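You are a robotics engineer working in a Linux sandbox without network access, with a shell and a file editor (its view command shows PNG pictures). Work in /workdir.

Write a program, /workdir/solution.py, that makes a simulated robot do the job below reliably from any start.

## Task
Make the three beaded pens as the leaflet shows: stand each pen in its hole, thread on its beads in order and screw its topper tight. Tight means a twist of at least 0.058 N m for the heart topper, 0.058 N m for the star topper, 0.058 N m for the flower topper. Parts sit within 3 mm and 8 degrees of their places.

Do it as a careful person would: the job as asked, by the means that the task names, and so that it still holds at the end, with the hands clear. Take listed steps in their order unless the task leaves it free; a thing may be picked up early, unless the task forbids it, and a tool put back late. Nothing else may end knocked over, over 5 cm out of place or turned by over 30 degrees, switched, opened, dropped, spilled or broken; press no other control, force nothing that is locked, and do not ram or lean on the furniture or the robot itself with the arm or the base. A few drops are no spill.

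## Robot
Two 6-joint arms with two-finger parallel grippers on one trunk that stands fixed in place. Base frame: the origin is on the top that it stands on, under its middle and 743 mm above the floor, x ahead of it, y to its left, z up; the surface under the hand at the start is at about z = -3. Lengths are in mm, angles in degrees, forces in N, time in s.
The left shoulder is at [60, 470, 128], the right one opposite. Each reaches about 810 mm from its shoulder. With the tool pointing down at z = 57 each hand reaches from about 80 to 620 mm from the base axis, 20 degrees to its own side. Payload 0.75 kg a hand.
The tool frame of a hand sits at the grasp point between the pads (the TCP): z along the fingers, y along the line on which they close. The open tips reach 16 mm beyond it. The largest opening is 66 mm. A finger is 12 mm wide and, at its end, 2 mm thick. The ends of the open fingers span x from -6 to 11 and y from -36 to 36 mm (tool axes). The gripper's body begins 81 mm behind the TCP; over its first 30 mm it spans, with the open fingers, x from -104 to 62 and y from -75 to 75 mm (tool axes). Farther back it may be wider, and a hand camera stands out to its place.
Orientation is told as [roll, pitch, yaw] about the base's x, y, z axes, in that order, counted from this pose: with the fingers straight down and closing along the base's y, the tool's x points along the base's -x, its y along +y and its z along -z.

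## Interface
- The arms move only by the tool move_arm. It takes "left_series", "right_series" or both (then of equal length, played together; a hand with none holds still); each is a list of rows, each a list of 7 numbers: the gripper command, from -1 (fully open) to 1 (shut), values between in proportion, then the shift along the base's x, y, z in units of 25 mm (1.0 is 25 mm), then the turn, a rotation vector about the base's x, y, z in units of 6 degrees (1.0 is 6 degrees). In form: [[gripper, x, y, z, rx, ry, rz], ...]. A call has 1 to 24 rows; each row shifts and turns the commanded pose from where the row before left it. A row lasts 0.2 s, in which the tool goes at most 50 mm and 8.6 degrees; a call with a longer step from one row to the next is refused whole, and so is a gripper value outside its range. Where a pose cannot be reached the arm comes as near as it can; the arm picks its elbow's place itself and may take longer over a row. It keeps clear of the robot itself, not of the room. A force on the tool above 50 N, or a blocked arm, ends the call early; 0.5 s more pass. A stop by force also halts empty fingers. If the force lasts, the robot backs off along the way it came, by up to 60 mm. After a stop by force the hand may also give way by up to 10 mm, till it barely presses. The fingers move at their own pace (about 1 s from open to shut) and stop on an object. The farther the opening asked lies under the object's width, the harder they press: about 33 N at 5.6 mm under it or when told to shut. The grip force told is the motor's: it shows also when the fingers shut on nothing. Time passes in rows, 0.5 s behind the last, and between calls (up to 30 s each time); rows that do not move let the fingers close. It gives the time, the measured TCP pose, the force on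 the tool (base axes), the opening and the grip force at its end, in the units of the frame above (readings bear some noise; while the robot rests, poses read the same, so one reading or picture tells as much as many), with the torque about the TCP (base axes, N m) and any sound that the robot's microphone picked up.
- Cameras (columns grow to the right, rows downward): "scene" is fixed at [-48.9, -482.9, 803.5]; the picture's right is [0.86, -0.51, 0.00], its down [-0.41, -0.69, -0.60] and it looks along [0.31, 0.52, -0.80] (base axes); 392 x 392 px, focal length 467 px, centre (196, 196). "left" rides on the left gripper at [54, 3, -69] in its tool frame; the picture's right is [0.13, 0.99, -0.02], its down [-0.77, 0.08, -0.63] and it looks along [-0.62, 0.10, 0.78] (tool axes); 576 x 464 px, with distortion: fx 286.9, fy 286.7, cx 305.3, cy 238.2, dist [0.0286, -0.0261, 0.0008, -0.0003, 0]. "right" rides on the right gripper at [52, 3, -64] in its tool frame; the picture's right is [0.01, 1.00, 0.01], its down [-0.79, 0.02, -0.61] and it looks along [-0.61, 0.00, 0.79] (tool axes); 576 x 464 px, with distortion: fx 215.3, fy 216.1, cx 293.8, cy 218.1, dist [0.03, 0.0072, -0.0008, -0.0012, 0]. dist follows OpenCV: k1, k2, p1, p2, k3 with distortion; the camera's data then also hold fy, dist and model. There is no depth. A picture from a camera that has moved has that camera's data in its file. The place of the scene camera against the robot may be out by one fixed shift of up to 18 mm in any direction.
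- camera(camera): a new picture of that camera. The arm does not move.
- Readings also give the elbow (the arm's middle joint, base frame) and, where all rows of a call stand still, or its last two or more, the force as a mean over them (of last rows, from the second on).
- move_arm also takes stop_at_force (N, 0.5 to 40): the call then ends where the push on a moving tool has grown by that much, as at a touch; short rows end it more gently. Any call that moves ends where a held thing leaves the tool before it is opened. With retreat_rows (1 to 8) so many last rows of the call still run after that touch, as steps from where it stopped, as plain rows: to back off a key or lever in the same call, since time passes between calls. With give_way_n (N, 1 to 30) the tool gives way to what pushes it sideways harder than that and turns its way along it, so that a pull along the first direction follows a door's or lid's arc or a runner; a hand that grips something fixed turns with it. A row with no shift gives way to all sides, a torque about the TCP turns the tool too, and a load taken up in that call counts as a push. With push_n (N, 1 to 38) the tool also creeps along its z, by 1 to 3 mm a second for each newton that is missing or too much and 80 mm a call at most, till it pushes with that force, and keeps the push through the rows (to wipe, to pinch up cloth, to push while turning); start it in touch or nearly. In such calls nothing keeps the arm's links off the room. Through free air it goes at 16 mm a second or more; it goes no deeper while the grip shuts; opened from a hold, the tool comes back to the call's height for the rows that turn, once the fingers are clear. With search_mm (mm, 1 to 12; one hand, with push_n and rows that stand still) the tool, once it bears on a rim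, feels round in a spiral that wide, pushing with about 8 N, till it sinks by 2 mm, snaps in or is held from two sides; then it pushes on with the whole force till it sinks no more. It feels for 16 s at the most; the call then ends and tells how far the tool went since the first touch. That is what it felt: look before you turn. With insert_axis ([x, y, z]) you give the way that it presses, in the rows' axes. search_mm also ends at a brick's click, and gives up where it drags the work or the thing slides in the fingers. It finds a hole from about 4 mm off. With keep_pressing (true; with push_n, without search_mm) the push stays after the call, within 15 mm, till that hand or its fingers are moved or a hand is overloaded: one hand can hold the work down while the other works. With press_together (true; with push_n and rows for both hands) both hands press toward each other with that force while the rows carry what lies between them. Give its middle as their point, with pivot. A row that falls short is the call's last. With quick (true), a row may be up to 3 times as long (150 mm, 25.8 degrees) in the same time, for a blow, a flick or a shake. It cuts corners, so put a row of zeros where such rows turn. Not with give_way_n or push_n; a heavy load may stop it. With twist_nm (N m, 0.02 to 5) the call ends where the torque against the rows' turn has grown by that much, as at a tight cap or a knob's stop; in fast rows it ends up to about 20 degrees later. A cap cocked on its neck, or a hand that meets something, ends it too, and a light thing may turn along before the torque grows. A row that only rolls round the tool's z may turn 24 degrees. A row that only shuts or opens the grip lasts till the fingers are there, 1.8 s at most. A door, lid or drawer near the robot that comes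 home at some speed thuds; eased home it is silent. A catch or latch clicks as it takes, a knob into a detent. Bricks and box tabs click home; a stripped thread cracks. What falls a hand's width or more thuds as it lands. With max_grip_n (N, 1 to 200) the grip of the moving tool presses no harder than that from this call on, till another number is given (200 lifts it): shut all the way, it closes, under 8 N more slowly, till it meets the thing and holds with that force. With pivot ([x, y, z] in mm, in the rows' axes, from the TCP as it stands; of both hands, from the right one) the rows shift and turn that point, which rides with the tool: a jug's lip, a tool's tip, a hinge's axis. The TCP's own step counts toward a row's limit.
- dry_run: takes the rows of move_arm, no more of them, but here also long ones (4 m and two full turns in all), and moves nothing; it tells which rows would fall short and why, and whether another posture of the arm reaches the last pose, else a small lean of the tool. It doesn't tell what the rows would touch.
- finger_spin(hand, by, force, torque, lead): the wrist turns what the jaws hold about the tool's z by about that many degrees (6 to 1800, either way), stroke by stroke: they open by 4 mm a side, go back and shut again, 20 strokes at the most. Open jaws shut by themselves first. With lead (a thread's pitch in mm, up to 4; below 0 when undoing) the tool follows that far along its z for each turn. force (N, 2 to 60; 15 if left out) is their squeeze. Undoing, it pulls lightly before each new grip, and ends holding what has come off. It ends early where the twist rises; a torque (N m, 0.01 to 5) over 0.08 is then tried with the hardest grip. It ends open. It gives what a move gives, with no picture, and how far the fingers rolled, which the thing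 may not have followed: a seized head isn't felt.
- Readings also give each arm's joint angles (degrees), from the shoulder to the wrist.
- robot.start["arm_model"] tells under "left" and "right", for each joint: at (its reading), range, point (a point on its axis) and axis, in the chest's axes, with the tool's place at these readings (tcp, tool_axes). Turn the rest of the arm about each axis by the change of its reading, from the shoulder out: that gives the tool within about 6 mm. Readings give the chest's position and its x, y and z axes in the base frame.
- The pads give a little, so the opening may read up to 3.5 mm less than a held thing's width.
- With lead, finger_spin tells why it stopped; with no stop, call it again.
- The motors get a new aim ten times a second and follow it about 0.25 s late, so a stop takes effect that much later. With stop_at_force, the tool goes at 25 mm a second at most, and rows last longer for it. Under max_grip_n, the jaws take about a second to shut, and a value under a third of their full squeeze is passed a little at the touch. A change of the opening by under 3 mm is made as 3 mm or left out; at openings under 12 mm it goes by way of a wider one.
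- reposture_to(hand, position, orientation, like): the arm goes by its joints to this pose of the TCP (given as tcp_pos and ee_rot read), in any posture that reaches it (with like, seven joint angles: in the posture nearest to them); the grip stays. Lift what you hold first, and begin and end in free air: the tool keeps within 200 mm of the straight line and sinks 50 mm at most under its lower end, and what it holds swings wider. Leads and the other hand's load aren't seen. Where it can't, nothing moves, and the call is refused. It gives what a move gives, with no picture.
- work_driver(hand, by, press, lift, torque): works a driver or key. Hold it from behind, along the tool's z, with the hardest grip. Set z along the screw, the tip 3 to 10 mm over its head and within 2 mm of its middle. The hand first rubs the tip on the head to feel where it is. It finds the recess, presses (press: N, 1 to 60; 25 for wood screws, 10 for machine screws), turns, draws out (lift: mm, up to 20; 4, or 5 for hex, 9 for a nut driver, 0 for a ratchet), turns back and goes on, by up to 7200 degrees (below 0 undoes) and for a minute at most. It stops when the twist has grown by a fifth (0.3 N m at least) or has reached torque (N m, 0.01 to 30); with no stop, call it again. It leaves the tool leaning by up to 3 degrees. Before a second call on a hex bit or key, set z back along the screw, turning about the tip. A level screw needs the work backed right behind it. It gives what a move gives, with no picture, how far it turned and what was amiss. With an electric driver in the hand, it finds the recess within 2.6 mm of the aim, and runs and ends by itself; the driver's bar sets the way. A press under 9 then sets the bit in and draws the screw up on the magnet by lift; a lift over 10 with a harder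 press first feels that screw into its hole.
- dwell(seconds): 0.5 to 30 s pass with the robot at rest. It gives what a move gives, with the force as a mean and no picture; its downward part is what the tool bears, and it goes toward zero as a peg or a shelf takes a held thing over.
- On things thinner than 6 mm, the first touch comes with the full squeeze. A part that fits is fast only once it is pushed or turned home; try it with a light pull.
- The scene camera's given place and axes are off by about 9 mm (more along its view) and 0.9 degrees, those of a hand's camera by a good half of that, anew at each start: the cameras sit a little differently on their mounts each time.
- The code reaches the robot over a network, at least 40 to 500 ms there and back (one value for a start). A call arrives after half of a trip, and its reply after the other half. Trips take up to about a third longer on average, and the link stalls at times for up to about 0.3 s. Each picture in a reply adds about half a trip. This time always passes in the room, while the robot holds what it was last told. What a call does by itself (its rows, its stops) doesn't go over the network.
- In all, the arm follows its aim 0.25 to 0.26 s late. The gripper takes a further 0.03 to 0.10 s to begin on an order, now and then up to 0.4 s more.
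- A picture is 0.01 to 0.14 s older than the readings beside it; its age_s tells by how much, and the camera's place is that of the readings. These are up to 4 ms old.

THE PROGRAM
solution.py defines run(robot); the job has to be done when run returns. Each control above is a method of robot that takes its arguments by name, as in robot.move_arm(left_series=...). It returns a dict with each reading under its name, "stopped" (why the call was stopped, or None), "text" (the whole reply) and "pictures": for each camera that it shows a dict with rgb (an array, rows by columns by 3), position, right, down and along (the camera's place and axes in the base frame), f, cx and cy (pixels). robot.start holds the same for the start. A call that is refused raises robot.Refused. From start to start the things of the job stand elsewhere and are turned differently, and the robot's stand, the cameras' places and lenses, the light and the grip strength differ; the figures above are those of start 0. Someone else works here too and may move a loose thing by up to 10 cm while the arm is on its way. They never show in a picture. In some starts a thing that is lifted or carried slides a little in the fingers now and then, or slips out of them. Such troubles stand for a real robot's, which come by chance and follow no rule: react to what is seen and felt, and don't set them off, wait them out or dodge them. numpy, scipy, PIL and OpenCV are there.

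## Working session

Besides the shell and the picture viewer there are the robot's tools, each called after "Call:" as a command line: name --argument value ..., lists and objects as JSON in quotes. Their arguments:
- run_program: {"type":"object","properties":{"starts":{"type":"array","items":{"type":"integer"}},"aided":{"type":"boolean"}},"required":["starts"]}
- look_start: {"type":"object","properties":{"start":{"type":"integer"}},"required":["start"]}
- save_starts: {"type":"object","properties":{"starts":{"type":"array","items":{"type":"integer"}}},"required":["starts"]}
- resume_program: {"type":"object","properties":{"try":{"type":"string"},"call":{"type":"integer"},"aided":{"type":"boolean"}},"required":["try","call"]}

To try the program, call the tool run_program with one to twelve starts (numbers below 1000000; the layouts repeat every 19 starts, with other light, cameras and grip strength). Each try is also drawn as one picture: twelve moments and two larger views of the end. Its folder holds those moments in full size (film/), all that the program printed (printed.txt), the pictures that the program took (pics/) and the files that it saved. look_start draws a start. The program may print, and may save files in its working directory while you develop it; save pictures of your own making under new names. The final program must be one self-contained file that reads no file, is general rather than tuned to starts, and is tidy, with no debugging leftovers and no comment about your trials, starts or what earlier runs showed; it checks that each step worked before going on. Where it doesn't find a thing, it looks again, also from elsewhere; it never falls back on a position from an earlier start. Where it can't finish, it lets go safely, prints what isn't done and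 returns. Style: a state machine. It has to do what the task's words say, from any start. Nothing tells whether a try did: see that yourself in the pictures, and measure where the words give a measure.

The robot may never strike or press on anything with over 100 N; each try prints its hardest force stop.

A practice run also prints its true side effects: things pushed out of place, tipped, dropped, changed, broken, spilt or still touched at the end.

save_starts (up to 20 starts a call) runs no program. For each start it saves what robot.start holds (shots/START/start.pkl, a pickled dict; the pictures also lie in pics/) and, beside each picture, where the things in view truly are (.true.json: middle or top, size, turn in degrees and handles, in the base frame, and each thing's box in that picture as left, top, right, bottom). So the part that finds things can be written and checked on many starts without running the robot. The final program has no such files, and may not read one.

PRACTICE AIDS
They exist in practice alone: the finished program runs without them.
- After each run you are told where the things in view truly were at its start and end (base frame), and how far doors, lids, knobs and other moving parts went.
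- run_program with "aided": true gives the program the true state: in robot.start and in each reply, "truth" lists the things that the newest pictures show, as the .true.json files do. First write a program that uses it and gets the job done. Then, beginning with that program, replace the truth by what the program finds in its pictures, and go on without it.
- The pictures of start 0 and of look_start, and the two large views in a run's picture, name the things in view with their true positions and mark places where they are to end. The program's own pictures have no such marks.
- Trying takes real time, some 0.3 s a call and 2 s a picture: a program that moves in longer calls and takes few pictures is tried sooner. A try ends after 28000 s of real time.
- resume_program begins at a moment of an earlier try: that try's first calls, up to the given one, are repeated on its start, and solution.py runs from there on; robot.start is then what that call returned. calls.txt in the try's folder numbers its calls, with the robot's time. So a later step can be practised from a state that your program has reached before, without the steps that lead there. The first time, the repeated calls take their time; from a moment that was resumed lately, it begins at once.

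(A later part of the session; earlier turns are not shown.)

Call:
run_program --starts '[168,169,170,171,172,173,174,175,176,177]'

```text
start 168: the program ran to its end; ended at 2146 s after 1115 calls; force stops 0; side effects: none; picture: runs/061_start168/film.png
truly, at the start (base frame, mm): pink pen middle [281.0, 198.0, 20.0], turned -91.0 degrees; white bead middle [130.0, -135.0, 4.0], turned 109.0 degrees; red bead middle [354.0, -319.0, 4.0], turned -14.0 degrees; pink bead middle [182.0, -238.0, 4.0], turned 40.0 degrees; teal pen middle [281.0, 250.0, 20.0], turned -91.0 degrees; blue bead middle [313.0, -134.0, 15.0], turned -179.0 degrees; white bead middle [406.0, -115.0, 15.0], turned 179.0 degrees; teal bead middle [243.0, -218.0, 15.0], turned 147.0 degrees; purple pen middle [280.0, 146.0, 20.0], turned -91.0 degrees; yellow bead middle [427.0, -84.0, 4.0], turned -178.0 degrees; purple bead middle [174.0, -56.0, 4.0], turned -49.0 degrees; white bead middle [172.0, -112.0, 4.0], turned 15.0 degrees; heart topper middle [244.0, -29.0, 12.0], turned -112.0 degrees; star topper middle [175.0, 89.0, 1.0], turned 126.0 degrees; flower topper middle [198.0, -177.0, 12.0], turned -12.0 degrees; pen stand middle [305.0, -4.0, 27.0], turned -91.0 degrees
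truly, at the end (base frame, mm): pink pen middle [306.0, 63.0, 82.0], turned 117.0 degrees; white bead middle [303.0, -70.0, 137.0], turned 78.0 degrees; red bead middle [306.0, 64.0, 119.0], turned -5.0 degrees; pink bead middle [306.0, 64.0, 137.0], turned 127.0 degrees; teal pen middle [305.0, -6.0, 82.0], turned -56.0 degrees; blue bead middle [305.0, -6.0, 101.0], turned 180.0 degrees; white bead middle [306.0, 64.0, 102.0], turned 156.0 degrees; teal bead middle [304.0, -8.0, 137.0], turned 137.0 degrees; purple pen middle [304.0, -70.0, 82.0], turned 44.0 degrees; yellow bead middle [303.0, -70.0, 101.0], turned -10.0 degrees; purple bead middle [303.0, -70.0, 119.0], turned -107.0 degrees; white bead middle [304.0, -7.0, 119.0], turned 45.0 degrees; heart topper middle [306.0, 64.0, 162.0], turned 89.0 degrees; star topper middle [304.0, -9.0, 163.0], turned -91.0 degrees; flower topper middle [302.0, -70.0, 163.0], turned -90.0 degrees; blue towel middle [379.0, -492.0, 20.0], its own corners [[296.0, -439.0, -2.0], [360.0, -584.0, -2.0], [313.0, -577.0, 33.0], [488.0, -366.0, -2.0]], 25% lying open
locate: the red bead has to be looked for anew
the flower topper is tight at 0.14 N m
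the star topper is tight at 0.13 N m
the heart topper is tight at 0.13 N m
all three pens are done

start 169: the program ran to its end; ended at 2161 s after 1146 calls; force stops 0; side effects: none; picture: runs/061_start169/film.png
truly, at the start (base frame, mm): pink pen middle [272.0, 167.0, 19.0], turned -93.0 degrees; white bead middle [164.0, -322.0, 13.0], turned -113.0 degrees; red bead middle [376.0, -311.0, 13.0], turned 85.0 degrees; pink bead middle [240.0, -375.0, 1.0], turned 31.0 degrees; teal pen middle [275.0, 222.0, 19.0], turned -93.0 degrees; blue bead middle [180.0, -60.0, 13.0], turned 25.0 degrees; white bead middle [346.0, -148.0, 13.0], turned 168.0 degrees; teal bead middle [255.0, -309.0, 13.0], turned -115.0 degrees; purple pen middle [269.0, 112.0, 19.0], turned -93.0 degrees; yellow bead middle [289.0, -232.0, 13.0], turned 38.0 degrees; purple bead middle [135.0, -71.0, 1.0], turned -36.0 degrees; white bead middle [137.0, -167.0, 1.0], turned 140.0 degrees; heart topper middle [202.0, -142.0, 10.0], turned 53.0 degrees; star topper middle [73.0, 85.0, -2.0], turned -4.0 degrees; flower topper middle [46.0, -254.0, -2.0], turned 17.0 degrees; teal t-shirt middle [396.0, 458.0, 27.0], its own corners (two of the hem, then the upper outer ends) [[316.0, 467.0, -7.0], [392.0, 481.0, -7.0], [407.0, 359.0, -7.0], [340.0, 534.0, -6.0]], the middle of its top edge [485.0, 400.0, -7.0], 17% lying open
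truly, at the end (base frame, mm): pink pen middle [293.0, 25.0, 84.0], turned -107.0 degrees; white bead middle [284.0, -114.0, 142.0], turned 123.0 degrees; red bead middle [293.0, 25.0, 123.0], turned -92.0 degrees; pink bead middle [293.0, 26.0, 142.0], turned -146.0 degrees; teal pen middle [288.0, -49.0, 84.0], turned -105.0 degrees; blue bead middle [287.0, -49.0, 104.0], turned 22.0 degrees; white bead middle [294.0, 25.0, 104.0], turned 175.0 degrees; teal bead middle [287.0, -52.0, 142.0], turned -75.0 degrees; purple pen middle [285.0, -116.0, 84.0], turned -121.0 degrees; yellow bead middle [284.0, -116.0, 104.0], turned 83.0 degrees; purple bead middle [284.0, -114.0, 123.0], turned -40.0 degrees; white bead middle [287.0, -51.0, 123.0], turned 157.0 degrees; heart topper middle [294.0, 27.0, 168.0], turned 87.0 degrees; star topper middle [286.0, -52.0, 170.0], turned -92.0 degrees; flower topper middle [284.0, -114.0, 170.0], turned 86.0 degrees; teal t-shirt middle [396.0, 458.0, 27.0], its own corners (two of the hem, then the upper outer ends) [[316.0, 467.0, -7.0], [392.0, 481.0, -7.0], [407.0, 359.0, -7.0], [340.0, 534.0, -6.0]], the middle of its top edge [485.0, 400.0, -7.0], 17% lying open
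take: the flower topper is no longer where it was
locate: the flower topper has to be looked for anew
the flower topper is tight at 0.14 N m
the star topper is tight at 0.14 N m
fit: the heart topper is not to be seen in the fingers
fit: the heart topper has turned in the fingers
the heart topper is tight at 0.14 N m
all three pens are done

start 170: the program ran to its end; ended at 2115 s after 1060 calls; force stops 0; side effects: none; picture: runs/061_start170/film.png
truly, at the start (base frame, mm): pink pen middle [301.0, 256.0, 25.0], turned -96.0 degrees; white bead middle [182.0, -113.0, 20.0], turned 24.0 degrees; red bead middle [368.0, -293.0, 8.0], turned -169.0 degrees; pink bead middle [136.0, -50.0, 7.0], turned -63.0 degrees; purple pen middle [295.0, 201.0, 25.0], turned -96.0 degrees; blue bead middle [261.0, -92.0, 20.0], turned 93.0 degrees; white bead middle [424.0, -135.0, 7.0], turned -144.0 degrees; purple bead middle [260.0, -280.0, 7.0], turned 6.0 degrees; teal pen middle [307.0, 311.0, 25.0], turned -96.0 degrees; yellow bead middle [367.0, -134.0, 20.0], turned -76.0 degrees; teal bead middle [259.0, -164.0, 20.0], turned 2.0 degrees; white bead middle [108.0, -151.0, 7.0], turned 134.0 degrees; heart topper middle [200.0, -157.0, 17.0], turned -76.0 degrees; star topper middle [126.0, 111.0, 4.0], turned 21.0 degrees; flower topper middle [179.0, -9.0, 13.0], turned -34.0 degrees; pen stand middle [306.0, 41.0, 32.0], turned -96.0 degrees
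truly, at the end (base frame, mm): pink pen middle [316.0, 113.0, 90.0], turned 122.0 degrees; white bead middle [317.0, 113.0, 111.0], turned 75.0 degrees; red bead middle [317.0, 114.0, 130.0], turned -129.0 degrees; pink bead middle [317.0, 114.0, 148.0], turned -8.0 degrees; purple pen middle [306.0, 42.0, 90.0], turned 102.0 degrees; blue bead middle [306.0, 43.0, 111.0], turned 52.0 degrees; white bead middle [305.0, 43.0, 130.0], turned -82.0 degrees; purple bead middle [305.0, 43.0, 148.0], turned 167.0 degrees; teal pen middle [299.0, -30.0, 90.0], turned 50.0 degrees; yellow bead middle [299.0, -31.0, 111.0], turned 175.0 degrees; teal bead middle [298.0, -31.0, 130.0], turned -63.0 degrees; white bead middle [298.0, -33.0, 148.0], turned 34.0 degrees; heart topper middle [318.0, 115.0, 175.0], turned -96.0 degrees; star topper middle [304.0, 43.0, 176.0], turned 85.0 degrees; flower topper middle [297.0, -33.0, 176.0], turned -95.0 degrees; blue towel middle [331.0, -452.0, 23.0], its own corners [[254.0, -392.0, 1.0], [304.0, -542.0, 1.0], [257.0, -530.0, 36.0], [452.0, -337.0, 1.0]], 25% lying open
take: the blue bead is no longer where it was
locate: the blue bead has to be looked for anew
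the flower topper is tight at 0.13 N m
the star topper is tight at 0.14 N m
the heart topper is tight at 0.13 N m
all three pens are done

start 171: the program ran to its end; ended at 2214 s after 1192 calls; force stops 0; side effects: none; picture: runs/061_start171/film.png
truly, at the start (base frame, mm): pink pen middle [311.0, 182.0, 25.0], turned -92.0 degrees; white bead middle [230.0, -261.0, 20.0], turned -2.0 degrees; red bead middle [354.0, -315.0, 20.0], turned 25.0 degrees; pink bead middle [152.0, -91.0, 7.0], turned 109.0 degrees; purple pen middle [309.0, 126.0, 25.0], turned -92.0 degrees; blue bead middle [153.0, -289.0, 7.0], turned -149.0 degrees; white bead middle [441.0, 24.0, 20.0], turned 5.0 degrees; purple bead middle [193.0, -108.0, 7.0], turned 40.0 degrees; teal pen middle [313.0, 238.0, 25.0], turned -92.0 degrees; yellow bead middle [401.0, -120.0, 20.0], turned 160.0 degrees; teal bead middle [275.0, -204.0, 20.0], turned -23.0 degrees; white bead middle [272.0, -64.0, 20.0], turned -142.0 degrees; heart topper middle [168.0, -194.0, 4.0], turned 141.0 degrees; star topper middle [159.0, 51.0, 4.0], turned -112.0 degrees; flower topper middle [145.0, -50.0, 4.0], turned 97.0 degrees; pen stand middle [331.0, -37.0, 32.0], turned -92.0 degrees
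truly, at the end (base frame, mm): pink pen middle [334.0, 30.0, 92.0], turned -165.0 degrees; white bead middle [330.0, -117.0, 151.0], turned -58.0 degrees; red bead middle [332.0, 30.0, 132.0], turned -57.0 degrees; pink bead middle [332.0, 30.0, 151.0], turned -130.0 degrees; purple pen middle [332.0, -44.0, 92.0], turned 157.0 degrees; blue bead middle [332.0, -45.0, 113.0], turned -50.0 degrees; white bead middle [333.0, 30.0, 113.0], turned 61.0 degrees; purple bead middle [333.0, -46.0, 151.0], turned -118.0 degrees; teal pen middle [329.0, -115.0, 92.0], turned 116.0 degrees; yellow bead middle [329.0, -116.0, 113.0], turned 139.0 degrees; teal bead middle [329.0, -116.0, 132.0], turned -50.0 degrees; white bead middle [333.0, -45.0, 132.0], turned 97.0 degrees; heart topper middle [331.0, 31.0, 178.0], turned 87.0 degrees; star topper middle [333.0, -46.0, 179.0], turned -92.0 degrees; flower topper middle [331.0, -118.0, 179.0], turned -93.0 degrees; blue towel middle [392.0, -527.0, 22.0], its own corners [[311.0, -472.0, 0.0], [371.0, -619.0, 0.0], [324.0, -611.0, 35.0], [505.0, -404.0, 0.0]], 25% lying open
the flower topper is tight at 0.15 N m
the star topper is tight at 0.13 N m
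the heart topper is tight at 0.13 N m
all three pens are done

start 172: the program ran to its end; ended at 2243 s after 1114 calls; force stops 0; side effects: none; picture: runs/061_start172/film.png
truly, at the start (base frame, mm): pink pen middle [292.0, 136.0, 22.0], turned -92.0 degrees; white bead middle [253.0, -327.0, 17.0], turned -100.0 degrees; red bead middle [419.0, -315.0, 6.0], turned 84.0 degrees; pink bead middle [132.0, -160.0, 6.0], turned -117.0 degrees; purple pen middle [290.0, 86.0, 22.0], turned -92.0 degrees; blue bead middle [295.0, -380.0, 6.0], turned -69.0 degrees; white bead middle [421.0, -196.0, 6.0], turned -173.0 degrees; purple bead middle [207.0, -185.0, 17.0], turned 53.0 degrees; teal pen middle [294.0, 187.0, 22.0], turned -92.0 degrees; yellow bead middle [376.0, -55.0, 17.0], turned 96.0 degrees; teal bead middle [245.0, -172.0, 17.0], turned 33.0 degrees; white bead middle [251.0, -72.0, 17.0], turned -158.0 degrees; heart topper middle [134.0, -96.0, 3.0], turned -170.0 degrees; star topper middle [79.0, 32.0, 3.0], turned -166.0 degrees; flower topper middle [181.0, -299.0, 3.0], turned -23.0 degrees; pen stand middle [311.0, -60.0, 29.0], turned -92.0 degrees
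truly, at the end (base frame, mm): pink pen middle [316.0, 1.0, 82.0], turned -115.0 degrees; white bead middle [313.0, -129.0, 135.0], turned 113.0 degrees; red bead middle [316.0, 0.0, 118.0], turned 123.0 degrees; pink bead middle [317.0, 0.0, 135.0], turned -120.0 degrees; purple pen middle [312.0, -63.0, 82.0], turned 112.0 degrees; blue bead middle [311.0, -64.0, 101.0], turned 1.0 degrees; white bead middle [310.0, -64.0, 118.0], turned 1.0 degrees; purple bead middle [310.0, -64.0, 135.0], turned 47.0 degrees; teal pen middle [312.0, -128.0, 82.0], turned 116.0 degrees; yellow bead middle [312.0, -129.0, 101.0], turned 69.0 degrees; teal bead middle [313.0, -129.0, 118.0], turned -86.0 degrees; white bead middle [316.0, 0.0, 101.0], turned 122.0 degrees; heart topper middle [318.0, 0.0, 160.0], turned -91.0 degrees; star topper middle [309.0, -64.0, 161.0], turned 89.0 degrees; flower topper middle [315.0, -129.0, 161.0], turned 89.0 degrees; blue towel middle [375.0, -550.0, 22.0], its own corners [[293.0, -495.0, 0.0], [354.0, -641.0, 0.0], [307.0, -634.0, 35.0], [486.0, -426.0, 0.0]], 25% lying open
the flower topper is tight at 0.13 N m
the star topper is tight at 0.13 N m
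the heart topper is tight at 0.14 N m
all three pens are done

start 173: the program ran to its end; ended at 1989 s after 1055 calls; force stops 0; side effects: none; picture: runs/061_start173/film.png
truly, at the start (base frame, mm): pink pen middle [215.0, 159.0, 24.0], turned -94.0 degrees; white bead middle [89.0, -43.0, 7.0], turned -124.0 degrees; red bead middle [250.0, -345.0, 7.0], turned -74.0 degrees; pink bead middle [193.0, -278.0, 19.0], turned 175.0 degrees; teal pen middle [219.0, 210.0, 24.0], turned -94.0 degrees; blue bead middle [143.0, -197.0, 19.0], turned 143.0 degrees; white bead middle [331.0, -17.0, 19.0], turned -135.0 degrees; teal bead middle [113.0, -298.0, 19.0], turned -43.0 degrees; purple pen middle [212.0, 108.0, 24.0], turned -94.0 degrees; yellow bead middle [346.0, -205.0, 7.0], turned -38.0 degrees; purple bead middle [163.0, -116.0, 19.0], turned -99.0 degrees; white bead middle [105.0, -120.0, 7.0], turned 2.0 degrees; heart topper middle [120.0, -252.0, 16.0], turned -1.0 degrees; star topper middle [99.0, 119.0, 4.0], turned 82.0 degrees; flower topper middle [56.0, -160.0, 4.0], turned -53.0 degrees; pen stand middle [228.0, -42.0, 31.0], turned -94.0 degrees
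truly, at the end (base frame, mm): pink pen middle [231.0, 22.0, 85.0], turned 102.0 degrees; white bead middle [221.0, -43.0, 121.0], turned -95.0 degrees; red bead middle [232.0, 23.0, 121.0], turned 112.0 degrees; pink bead middle [232.0, 23.0, 139.0], turned -30.0 degrees; teal pen middle [223.0, -43.0, 85.0], turned 47.0 degrees; blue bead middle [222.0, -43.0, 104.0], turned 60.0 degrees; white bead middle [232.0, 23.0, 104.0], turned -146.0 degrees; teal bead middle [221.0, -43.0, 139.0], turned 102.0 degrees; purple pen middle [221.0, -109.0, 85.0], turned 115.0 degrees; yellow bead middle [221.0, -109.0, 104.0], turned -10.0 degrees; purple bead middle [222.0, -109.0, 121.0], turned -30.0 degrees; white bead middle [222.0, -108.0, 139.0], turned 51.0 degrees; heart topper middle [233.0, 23.0, 164.0], turned -95.0 degrees; star topper middle [220.0, -43.0, 165.0], turned -95.0 degrees; flower topper middle [223.0, -108.0, 165.0], turned 87.0 degrees; teal t-shirt middle [341.0, 462.0, 34.0], its own corners (two of the hem, then the upper outer ends) [[261.0, 472.0, 0.0], [338.0, 485.0, 0.0], [351.0, 363.0, 0.0], [285.0, 539.0, 1.0]], the middle of its top edge [429.0, 403.0, 0.0], 17% lying open
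locate: the yellow bead has to be looked for anew
the flower topper is tight at 0.14 N m
the star topper is tight at 0.14 N m
the heart topper is tight at 0.13 N m
all three pens are done

start 174: the program ran to its end; ended at 2158 s after 1058 calls; force stops 0; side effects: none; picture: runs/061_start174/film.png
truly, at the start (base frame, mm): pink pen middle [269.0, 217.0, 22.0], turned -86.0 degrees; white bead middle [259.0, -255.0, 17.0], turned -111.0 degrees; red bead middle [441.0, -259.0, 17.0], turned -27.0 degrees; pink bead middle [301.0, -287.0, 17.0], turned -136.0 degrees; purple pen middle [273.0, 162.0, 22.0], turned -86.0 degrees; blue bead middle [177.0, -173.0, 4.0], turned 34.0 degrees; white bead middle [419.0, -172.0, 17.0], turned -22.0 degrees; purple bead middle [228.0, -31.0, 17.0], turned -77.0 degrees; teal pen middle [265.0, 272.0, 22.0], turned -86.0 degrees; yellow bead middle [444.0, -27.0, 4.0], turned 48.0 degrees; teal bead middle [194.0, -230.0, 5.0], turned -77.0 degrees; white bead middle [233.0, -108.0, 17.0], turned -60.0 degrees; heart topper middle [102.0, -80.0, 1.0], turned -142.0 degrees; star topper middle [226.0, 111.0, 14.0], turned -158.0 degrees; flower topper middle [187.0, -37.0, 7.0], turned 172.0 degrees; pen stand middle [313.0, 6.0, 29.0], turned -86.0 degrees
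truly, at the end (base frame, mm): pink pen middle [312.0, 78.0, 88.0], turned 76.0 degrees; white bead middle [324.0, -68.0, 146.0], turned -130.0 degrees; red bead middle [313.0, 79.0, 127.0], turned -163.0 degrees; pink bead middle [314.0, 79.0, 146.0], turned 39.0 degrees; purple pen middle [318.0, 7.0, 88.0], turned 8.0 degrees; blue bead middle [319.0, 7.0, 108.0], turned 130.0 degrees; white bead middle [319.0, 7.0, 127.0], turned 77.0 degrees; purple bead middle [319.0, 7.0, 146.0], turned -3.0 degrees; teal pen middle [322.0, -66.0, 88.0], turned -96.0 degrees; yellow bead middle [323.0, -67.0, 108.0], turned -55.0 degrees; teal bead middle [323.0, -67.0, 127.0], turned -52.0 degrees; white bead middle [313.0, 78.0, 108.0], turned -79.0 degrees; heart topper middle [314.0, 80.0, 172.0], turned -86.0 degrees; star topper middle [320.0, 8.0, 174.0], turned 94.0 degrees; flower topper middle [324.0, -69.0, 174.0], turned -88.0 degrees; teal t-shirt middle [354.0, 520.0, 30.0], its own corners (two of the hem, then the upper outer ends) [[274.0, 519.0, -3.0], [348.0, 543.0, -4.0], [378.0, 423.0, -4.0], [289.0, 589.0, -2.0]], the middle of its top edge [450.0, 474.0, -3.0], 17% lying open
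the flower topper is tight at 0.14 N m
the star topper is tight at 0.15 N m
the heart topper is tight at 0.13 N m
all three pens are done

start 175: the program ran to its end; ended at 2258 s after 1045 calls; force stops 0; side effects: none; picture: runs/061_start175/film.png
truly, at the start (base frame, mm): pink pen middle [241.0, 280.0, 24.0], turned -88.0 degrees; white bead middle [146.0, 64.0, 8.0], turned 160.0 degrees; red bead middle [303.0, -201.0, 8.0], turned -138.0 degrees; pink bead middle [295.0, -243.0, 8.0], turned 175.0 degrees; teal pen middle [240.0, 330.0, 24.0], turned -88.0 degrees; blue bead middle [231.0, -161.0, 19.0], turned -96.0 degrees; white bead middle [326.0, -36.0, 19.0], turned 91.0 degrees; teal bead middle [142.0, -48.0, 8.0], turned 129.0 degrees; purple pen middle [243.0, 230.0, 24.0], turned -88.0 degrees; yellow bead middle [398.0, -16.0, 8.0], turned -23.0 degrees; purple bead middle [187.0, -97.0, 19.0], turned -37.0 degrees; white bead middle [258.0, -115.0, 19.0], turned -2.0 degrees; heart topper middle [102.0, 17.0, 5.0], turned -35.0 degrees; star topper middle [80.0, 229.0, 5.0], turned -21.0 degrees; flower topper middle [197.0, 92.0, 27.0], turned -82.0 degrees; pen stand middle [274.0, 86.0, 30.0], turned -88.0 degrees
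truly, at the end (base frame, mm): pink pen middle [270.0, 153.0, 83.0], turned 77.0 degrees; white bead middle [269.0, 152.0, 102.0], turned 153.0 degrees; red bead middle [269.0, 152.0, 119.0], turned -175.0 degrees; pink bead middle [269.0, 152.0, 136.0], turned 8.0 degrees; teal pen middle [272.0, 88.0, 83.0], turned 137.0 degrees; blue bead middle [271.0, 89.0, 102.0], turned -164.0 degrees; white bead middle [271.0, 89.0, 119.0], turned 149.0 degrees; teal bead middle [270.0, 89.0, 136.0], turned -164.0 degrees; purple pen middle [274.0, 24.0, 83.0], turned -169.0 degrees; yellow bead middle [274.0, 24.0, 102.0], turned 115.0 degrees; purple bead middle [273.0, 24.0, 119.0], turned 46.0 degrees; white bead middle [272.0, 24.0, 136.0], turned 91.0 degrees; heart topper middle [268.0, 153.0, 161.0], turned -88.0 degrees; star topper middle [270.0, 90.0, 162.0], turned 92.0 degrees; flower topper middle [272.0, 25.0, 162.0], turned -87.0 degrees; blue towel middle [371.0, -398.0, 24.0], its own corners [[286.0, -349.0, 2.0], [357.0, -491.0, 2.0], [309.0, -486.0, 37.0], [474.0, -267.0, 2.0]], 25% lying open
the flower topper is tight at 0.14 N m
the star topper is tight at 0.13 N m
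the heart topper is tight at 0.14 N m
all three pens are done

start 176: the program ran to its end; ended at 2150 s after 1173 calls; force stops 0; side effects: none; picture: runs/061_start176/film.png
truly, at the start (base frame, mm): pink pen middle [303.0, 277.0, 18.0], turned -85.0 degrees; white bead middle [374.0, -265.0, 1.0], turned 175.0 degrees; red bead middle [470.0, -162.0, 13.0], turned 64.0 degrees; pink bead middle [164.0, -3.0, 1.0], turned 1.0 degrees; purple pen middle [308.0, 223.0, 18.0], turned -85.0 degrees; blue bead middle [203.0, -44.0, 1.0], turned 73.0 degrees; white bead middle [408.0, -55.0, 13.0], turned 1.0 degrees; purple bead middle [293.0, -208.0, 13.0], turned -2.0 degrees; teal pen middle [298.0, 332.0, 18.0], turned -85.0 degrees; yellow bead middle [424.0, 15.0, 13.0], turned -148.0 degrees; teal bead middle [230.0, -165.0, 1.0], turned -163.0 degrees; white bead middle [299.0, -114.0, 13.0], turned 141.0 degrees; heart topper middle [284.0, 70.0, 10.0], turned 26.0 degrees; star topper middle [233.0, 155.0, 10.0], turned -161.0 degrees; flower topper middle [148.0, -34.0, -2.0], turned 31.0 degrees; pen stand middle [350.0, 69.0, 25.0], turned -85.0 degrees
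truly, at the end (base frame, mm): pink pen middle [342.0, 142.0, 83.0], turned 97.0 degrees; white bead middle [352.0, 0.0, 140.0], turned 176.0 degrees; red bead middle [341.0, 143.0, 122.0], turned 13.0 degrees; pink bead middle [341.0, 143.0, 140.0], turned 41.0 degrees; purple pen middle [347.0, 71.0, 83.0], turned 133.0 degrees; blue bead middle [346.0, 72.0, 103.0], turned 131.0 degrees; white bead middle [342.0, 143.0, 104.0], turned -80.0 degrees; purple bead middle [345.0, 72.0, 140.0], turned -130.0 degrees; teal pen middle [354.0, 0.0, 83.0], turned -145.0 degrees; yellow bead middle [352.0, 0.0, 103.0], turned -146.0 degrees; teal bead middle [352.0, 0.0, 122.0], turned -180.0 degrees; white bead middle [346.0, 72.0, 122.0], turned 179.0 degrees; heart topper middle [340.0, 144.0, 167.0], turned 95.0 degrees; star topper middle [344.0, 72.0, 168.0], turned -85.0 degrees; flower topper middle [351.0, -1.0, 168.0], turned -83.0 degrees; blue towel middle [472.0, -409.0, 16.0], its own corners [[384.0, -365.0, -6.0], [463.0, -503.0, -6.0], [415.0, -501.0, 29.0], [568.0, -273.0, -6.0]], 25% lying open
tighten: the stand is not where it was
the flower topper is tight at 0.16 N m
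the star topper is tight at 0.14 N m
the heart topper is tight at 0.13 N m
all three pens are done

start 177: the program ran to its end; ended at 1945 s after 1058 calls; force stops 0; side effects: none; picture: runs/061_start177/film.png
truly, at the start (base frame, mm): pink pen middle [300.0, 229.0, 18.0], turned -88.0 degrees; white bead middle [184.0, -141.0, 1.0], turned -29.0 degrees; red bead middle [398.0, -256.0, 13.0], turned 42.0 degrees; pink bead middle [318.0, -158.0, 13.0], turned -174.0 degrees; teal pen middle [299.0, 283.0, 18.0], turned -88.0 degrees; blue bead middle [166.0, -210.0, 1.0], turned -15.0 degrees; white bead middle [357.0, -202.0, 13.0], turned -154.0 degrees; teal bead middle [178.0, -78.0, 1.0], turned -21.0 degrees; purple pen middle [302.0, 176.0, 18.0], turned -88.0 degrees; yellow bead middle [462.0, -58.0, 1.0], turned 80.0 degrees; purple bead middle [206.0, -40.0, 1.0], turned 9.0 degrees; white bead middle [204.0, -248.0, 1.0], turned 159.0 degrees; heart topper middle [282.0, -93.0, 10.0], turned -91.0 degrees; star topper middle [168.0, 135.0, -2.0], turned 139.0 degrees; flower topper middle [121.0, 9.0, -2.0], turned -45.0 degrees; pen stand middle [333.0, 22.0, 26.0], turned -88.0 degrees
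truly, at the end (base frame, mm): pink pen middle [334.0, 90.0, 82.0], turned 99.0 degrees; white bead middle [334.0, 90.0, 103.0], turned -23.0 degrees; red bead middle [335.0, 90.0, 121.0], turned -155.0 degrees; pink bead middle [335.0, 91.0, 139.0], turned 89.0 degrees; teal pen middle [333.0, 22.0, 82.0], turned -159.0 degrees; blue bead middle [333.0, 23.0, 103.0], turned 103.0 degrees; white bead middle [333.0, 23.0, 121.0], turned -121.0 degrees; teal bead middle [332.0, 24.0, 139.0], turned 58.0 degrees; purple pen middle [337.0, -47.0, 82.0], turned 158.0 degrees; yellow bead middle [338.0, -47.0, 103.0], turned 84.0 degrees; purple bead middle [339.0, -47.0, 121.0], turned -31.0 degrees; white bead middle [339.0, -46.0, 139.0], turned 95.0 degrees; heart topper middle [336.0, 91.0, 165.0], turned -88.0 degrees; star topper middle [332.0, 24.0, 166.0], turned -88.0 degrees; flower topper middle [340.0, -46.0, 166.0], turned -88.0 degrees; blue towel middle [426.0, -463.0, 17.0], its own corners [[341.0, -414.0, -5.0], [411.0, -556.0, -5.0], [363.0, -551.0, 30.0], [530.0, -333.0, -5.0]], 25% lying open
fit: the pink pen is not to be seen in the fingers
the flower topper is tight at 0.13 N m
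the star topper is tight at 0.14 N m
the heart topper is tight at 0.13 N m
all three pens are done
```

```bash
cd /workdir && cmp solution.py tmp/final_D.py && echo same && python3 -m py_compile solution.py && echo compiles && wc -l solution.py && grep -nE "truth|open\(|imwrite|pickle|\.save\(" solution.py
```

```text
same
compiles
2944 solution.py
473:        self.open(0)
484:            self.open(self.opening + RELEASE)
494:    def open(self, width=FULL_OPENING, **options):
505:        self.open(0, max_grip_n=force)
2074:            arm.open()
2353:    arm.open(grasp.opening)
2503:        arm.open(self.OPENING)
2536:        self.arm.open(self.OPENING)
2867:        holder.open(BARREL_OPENING)
```

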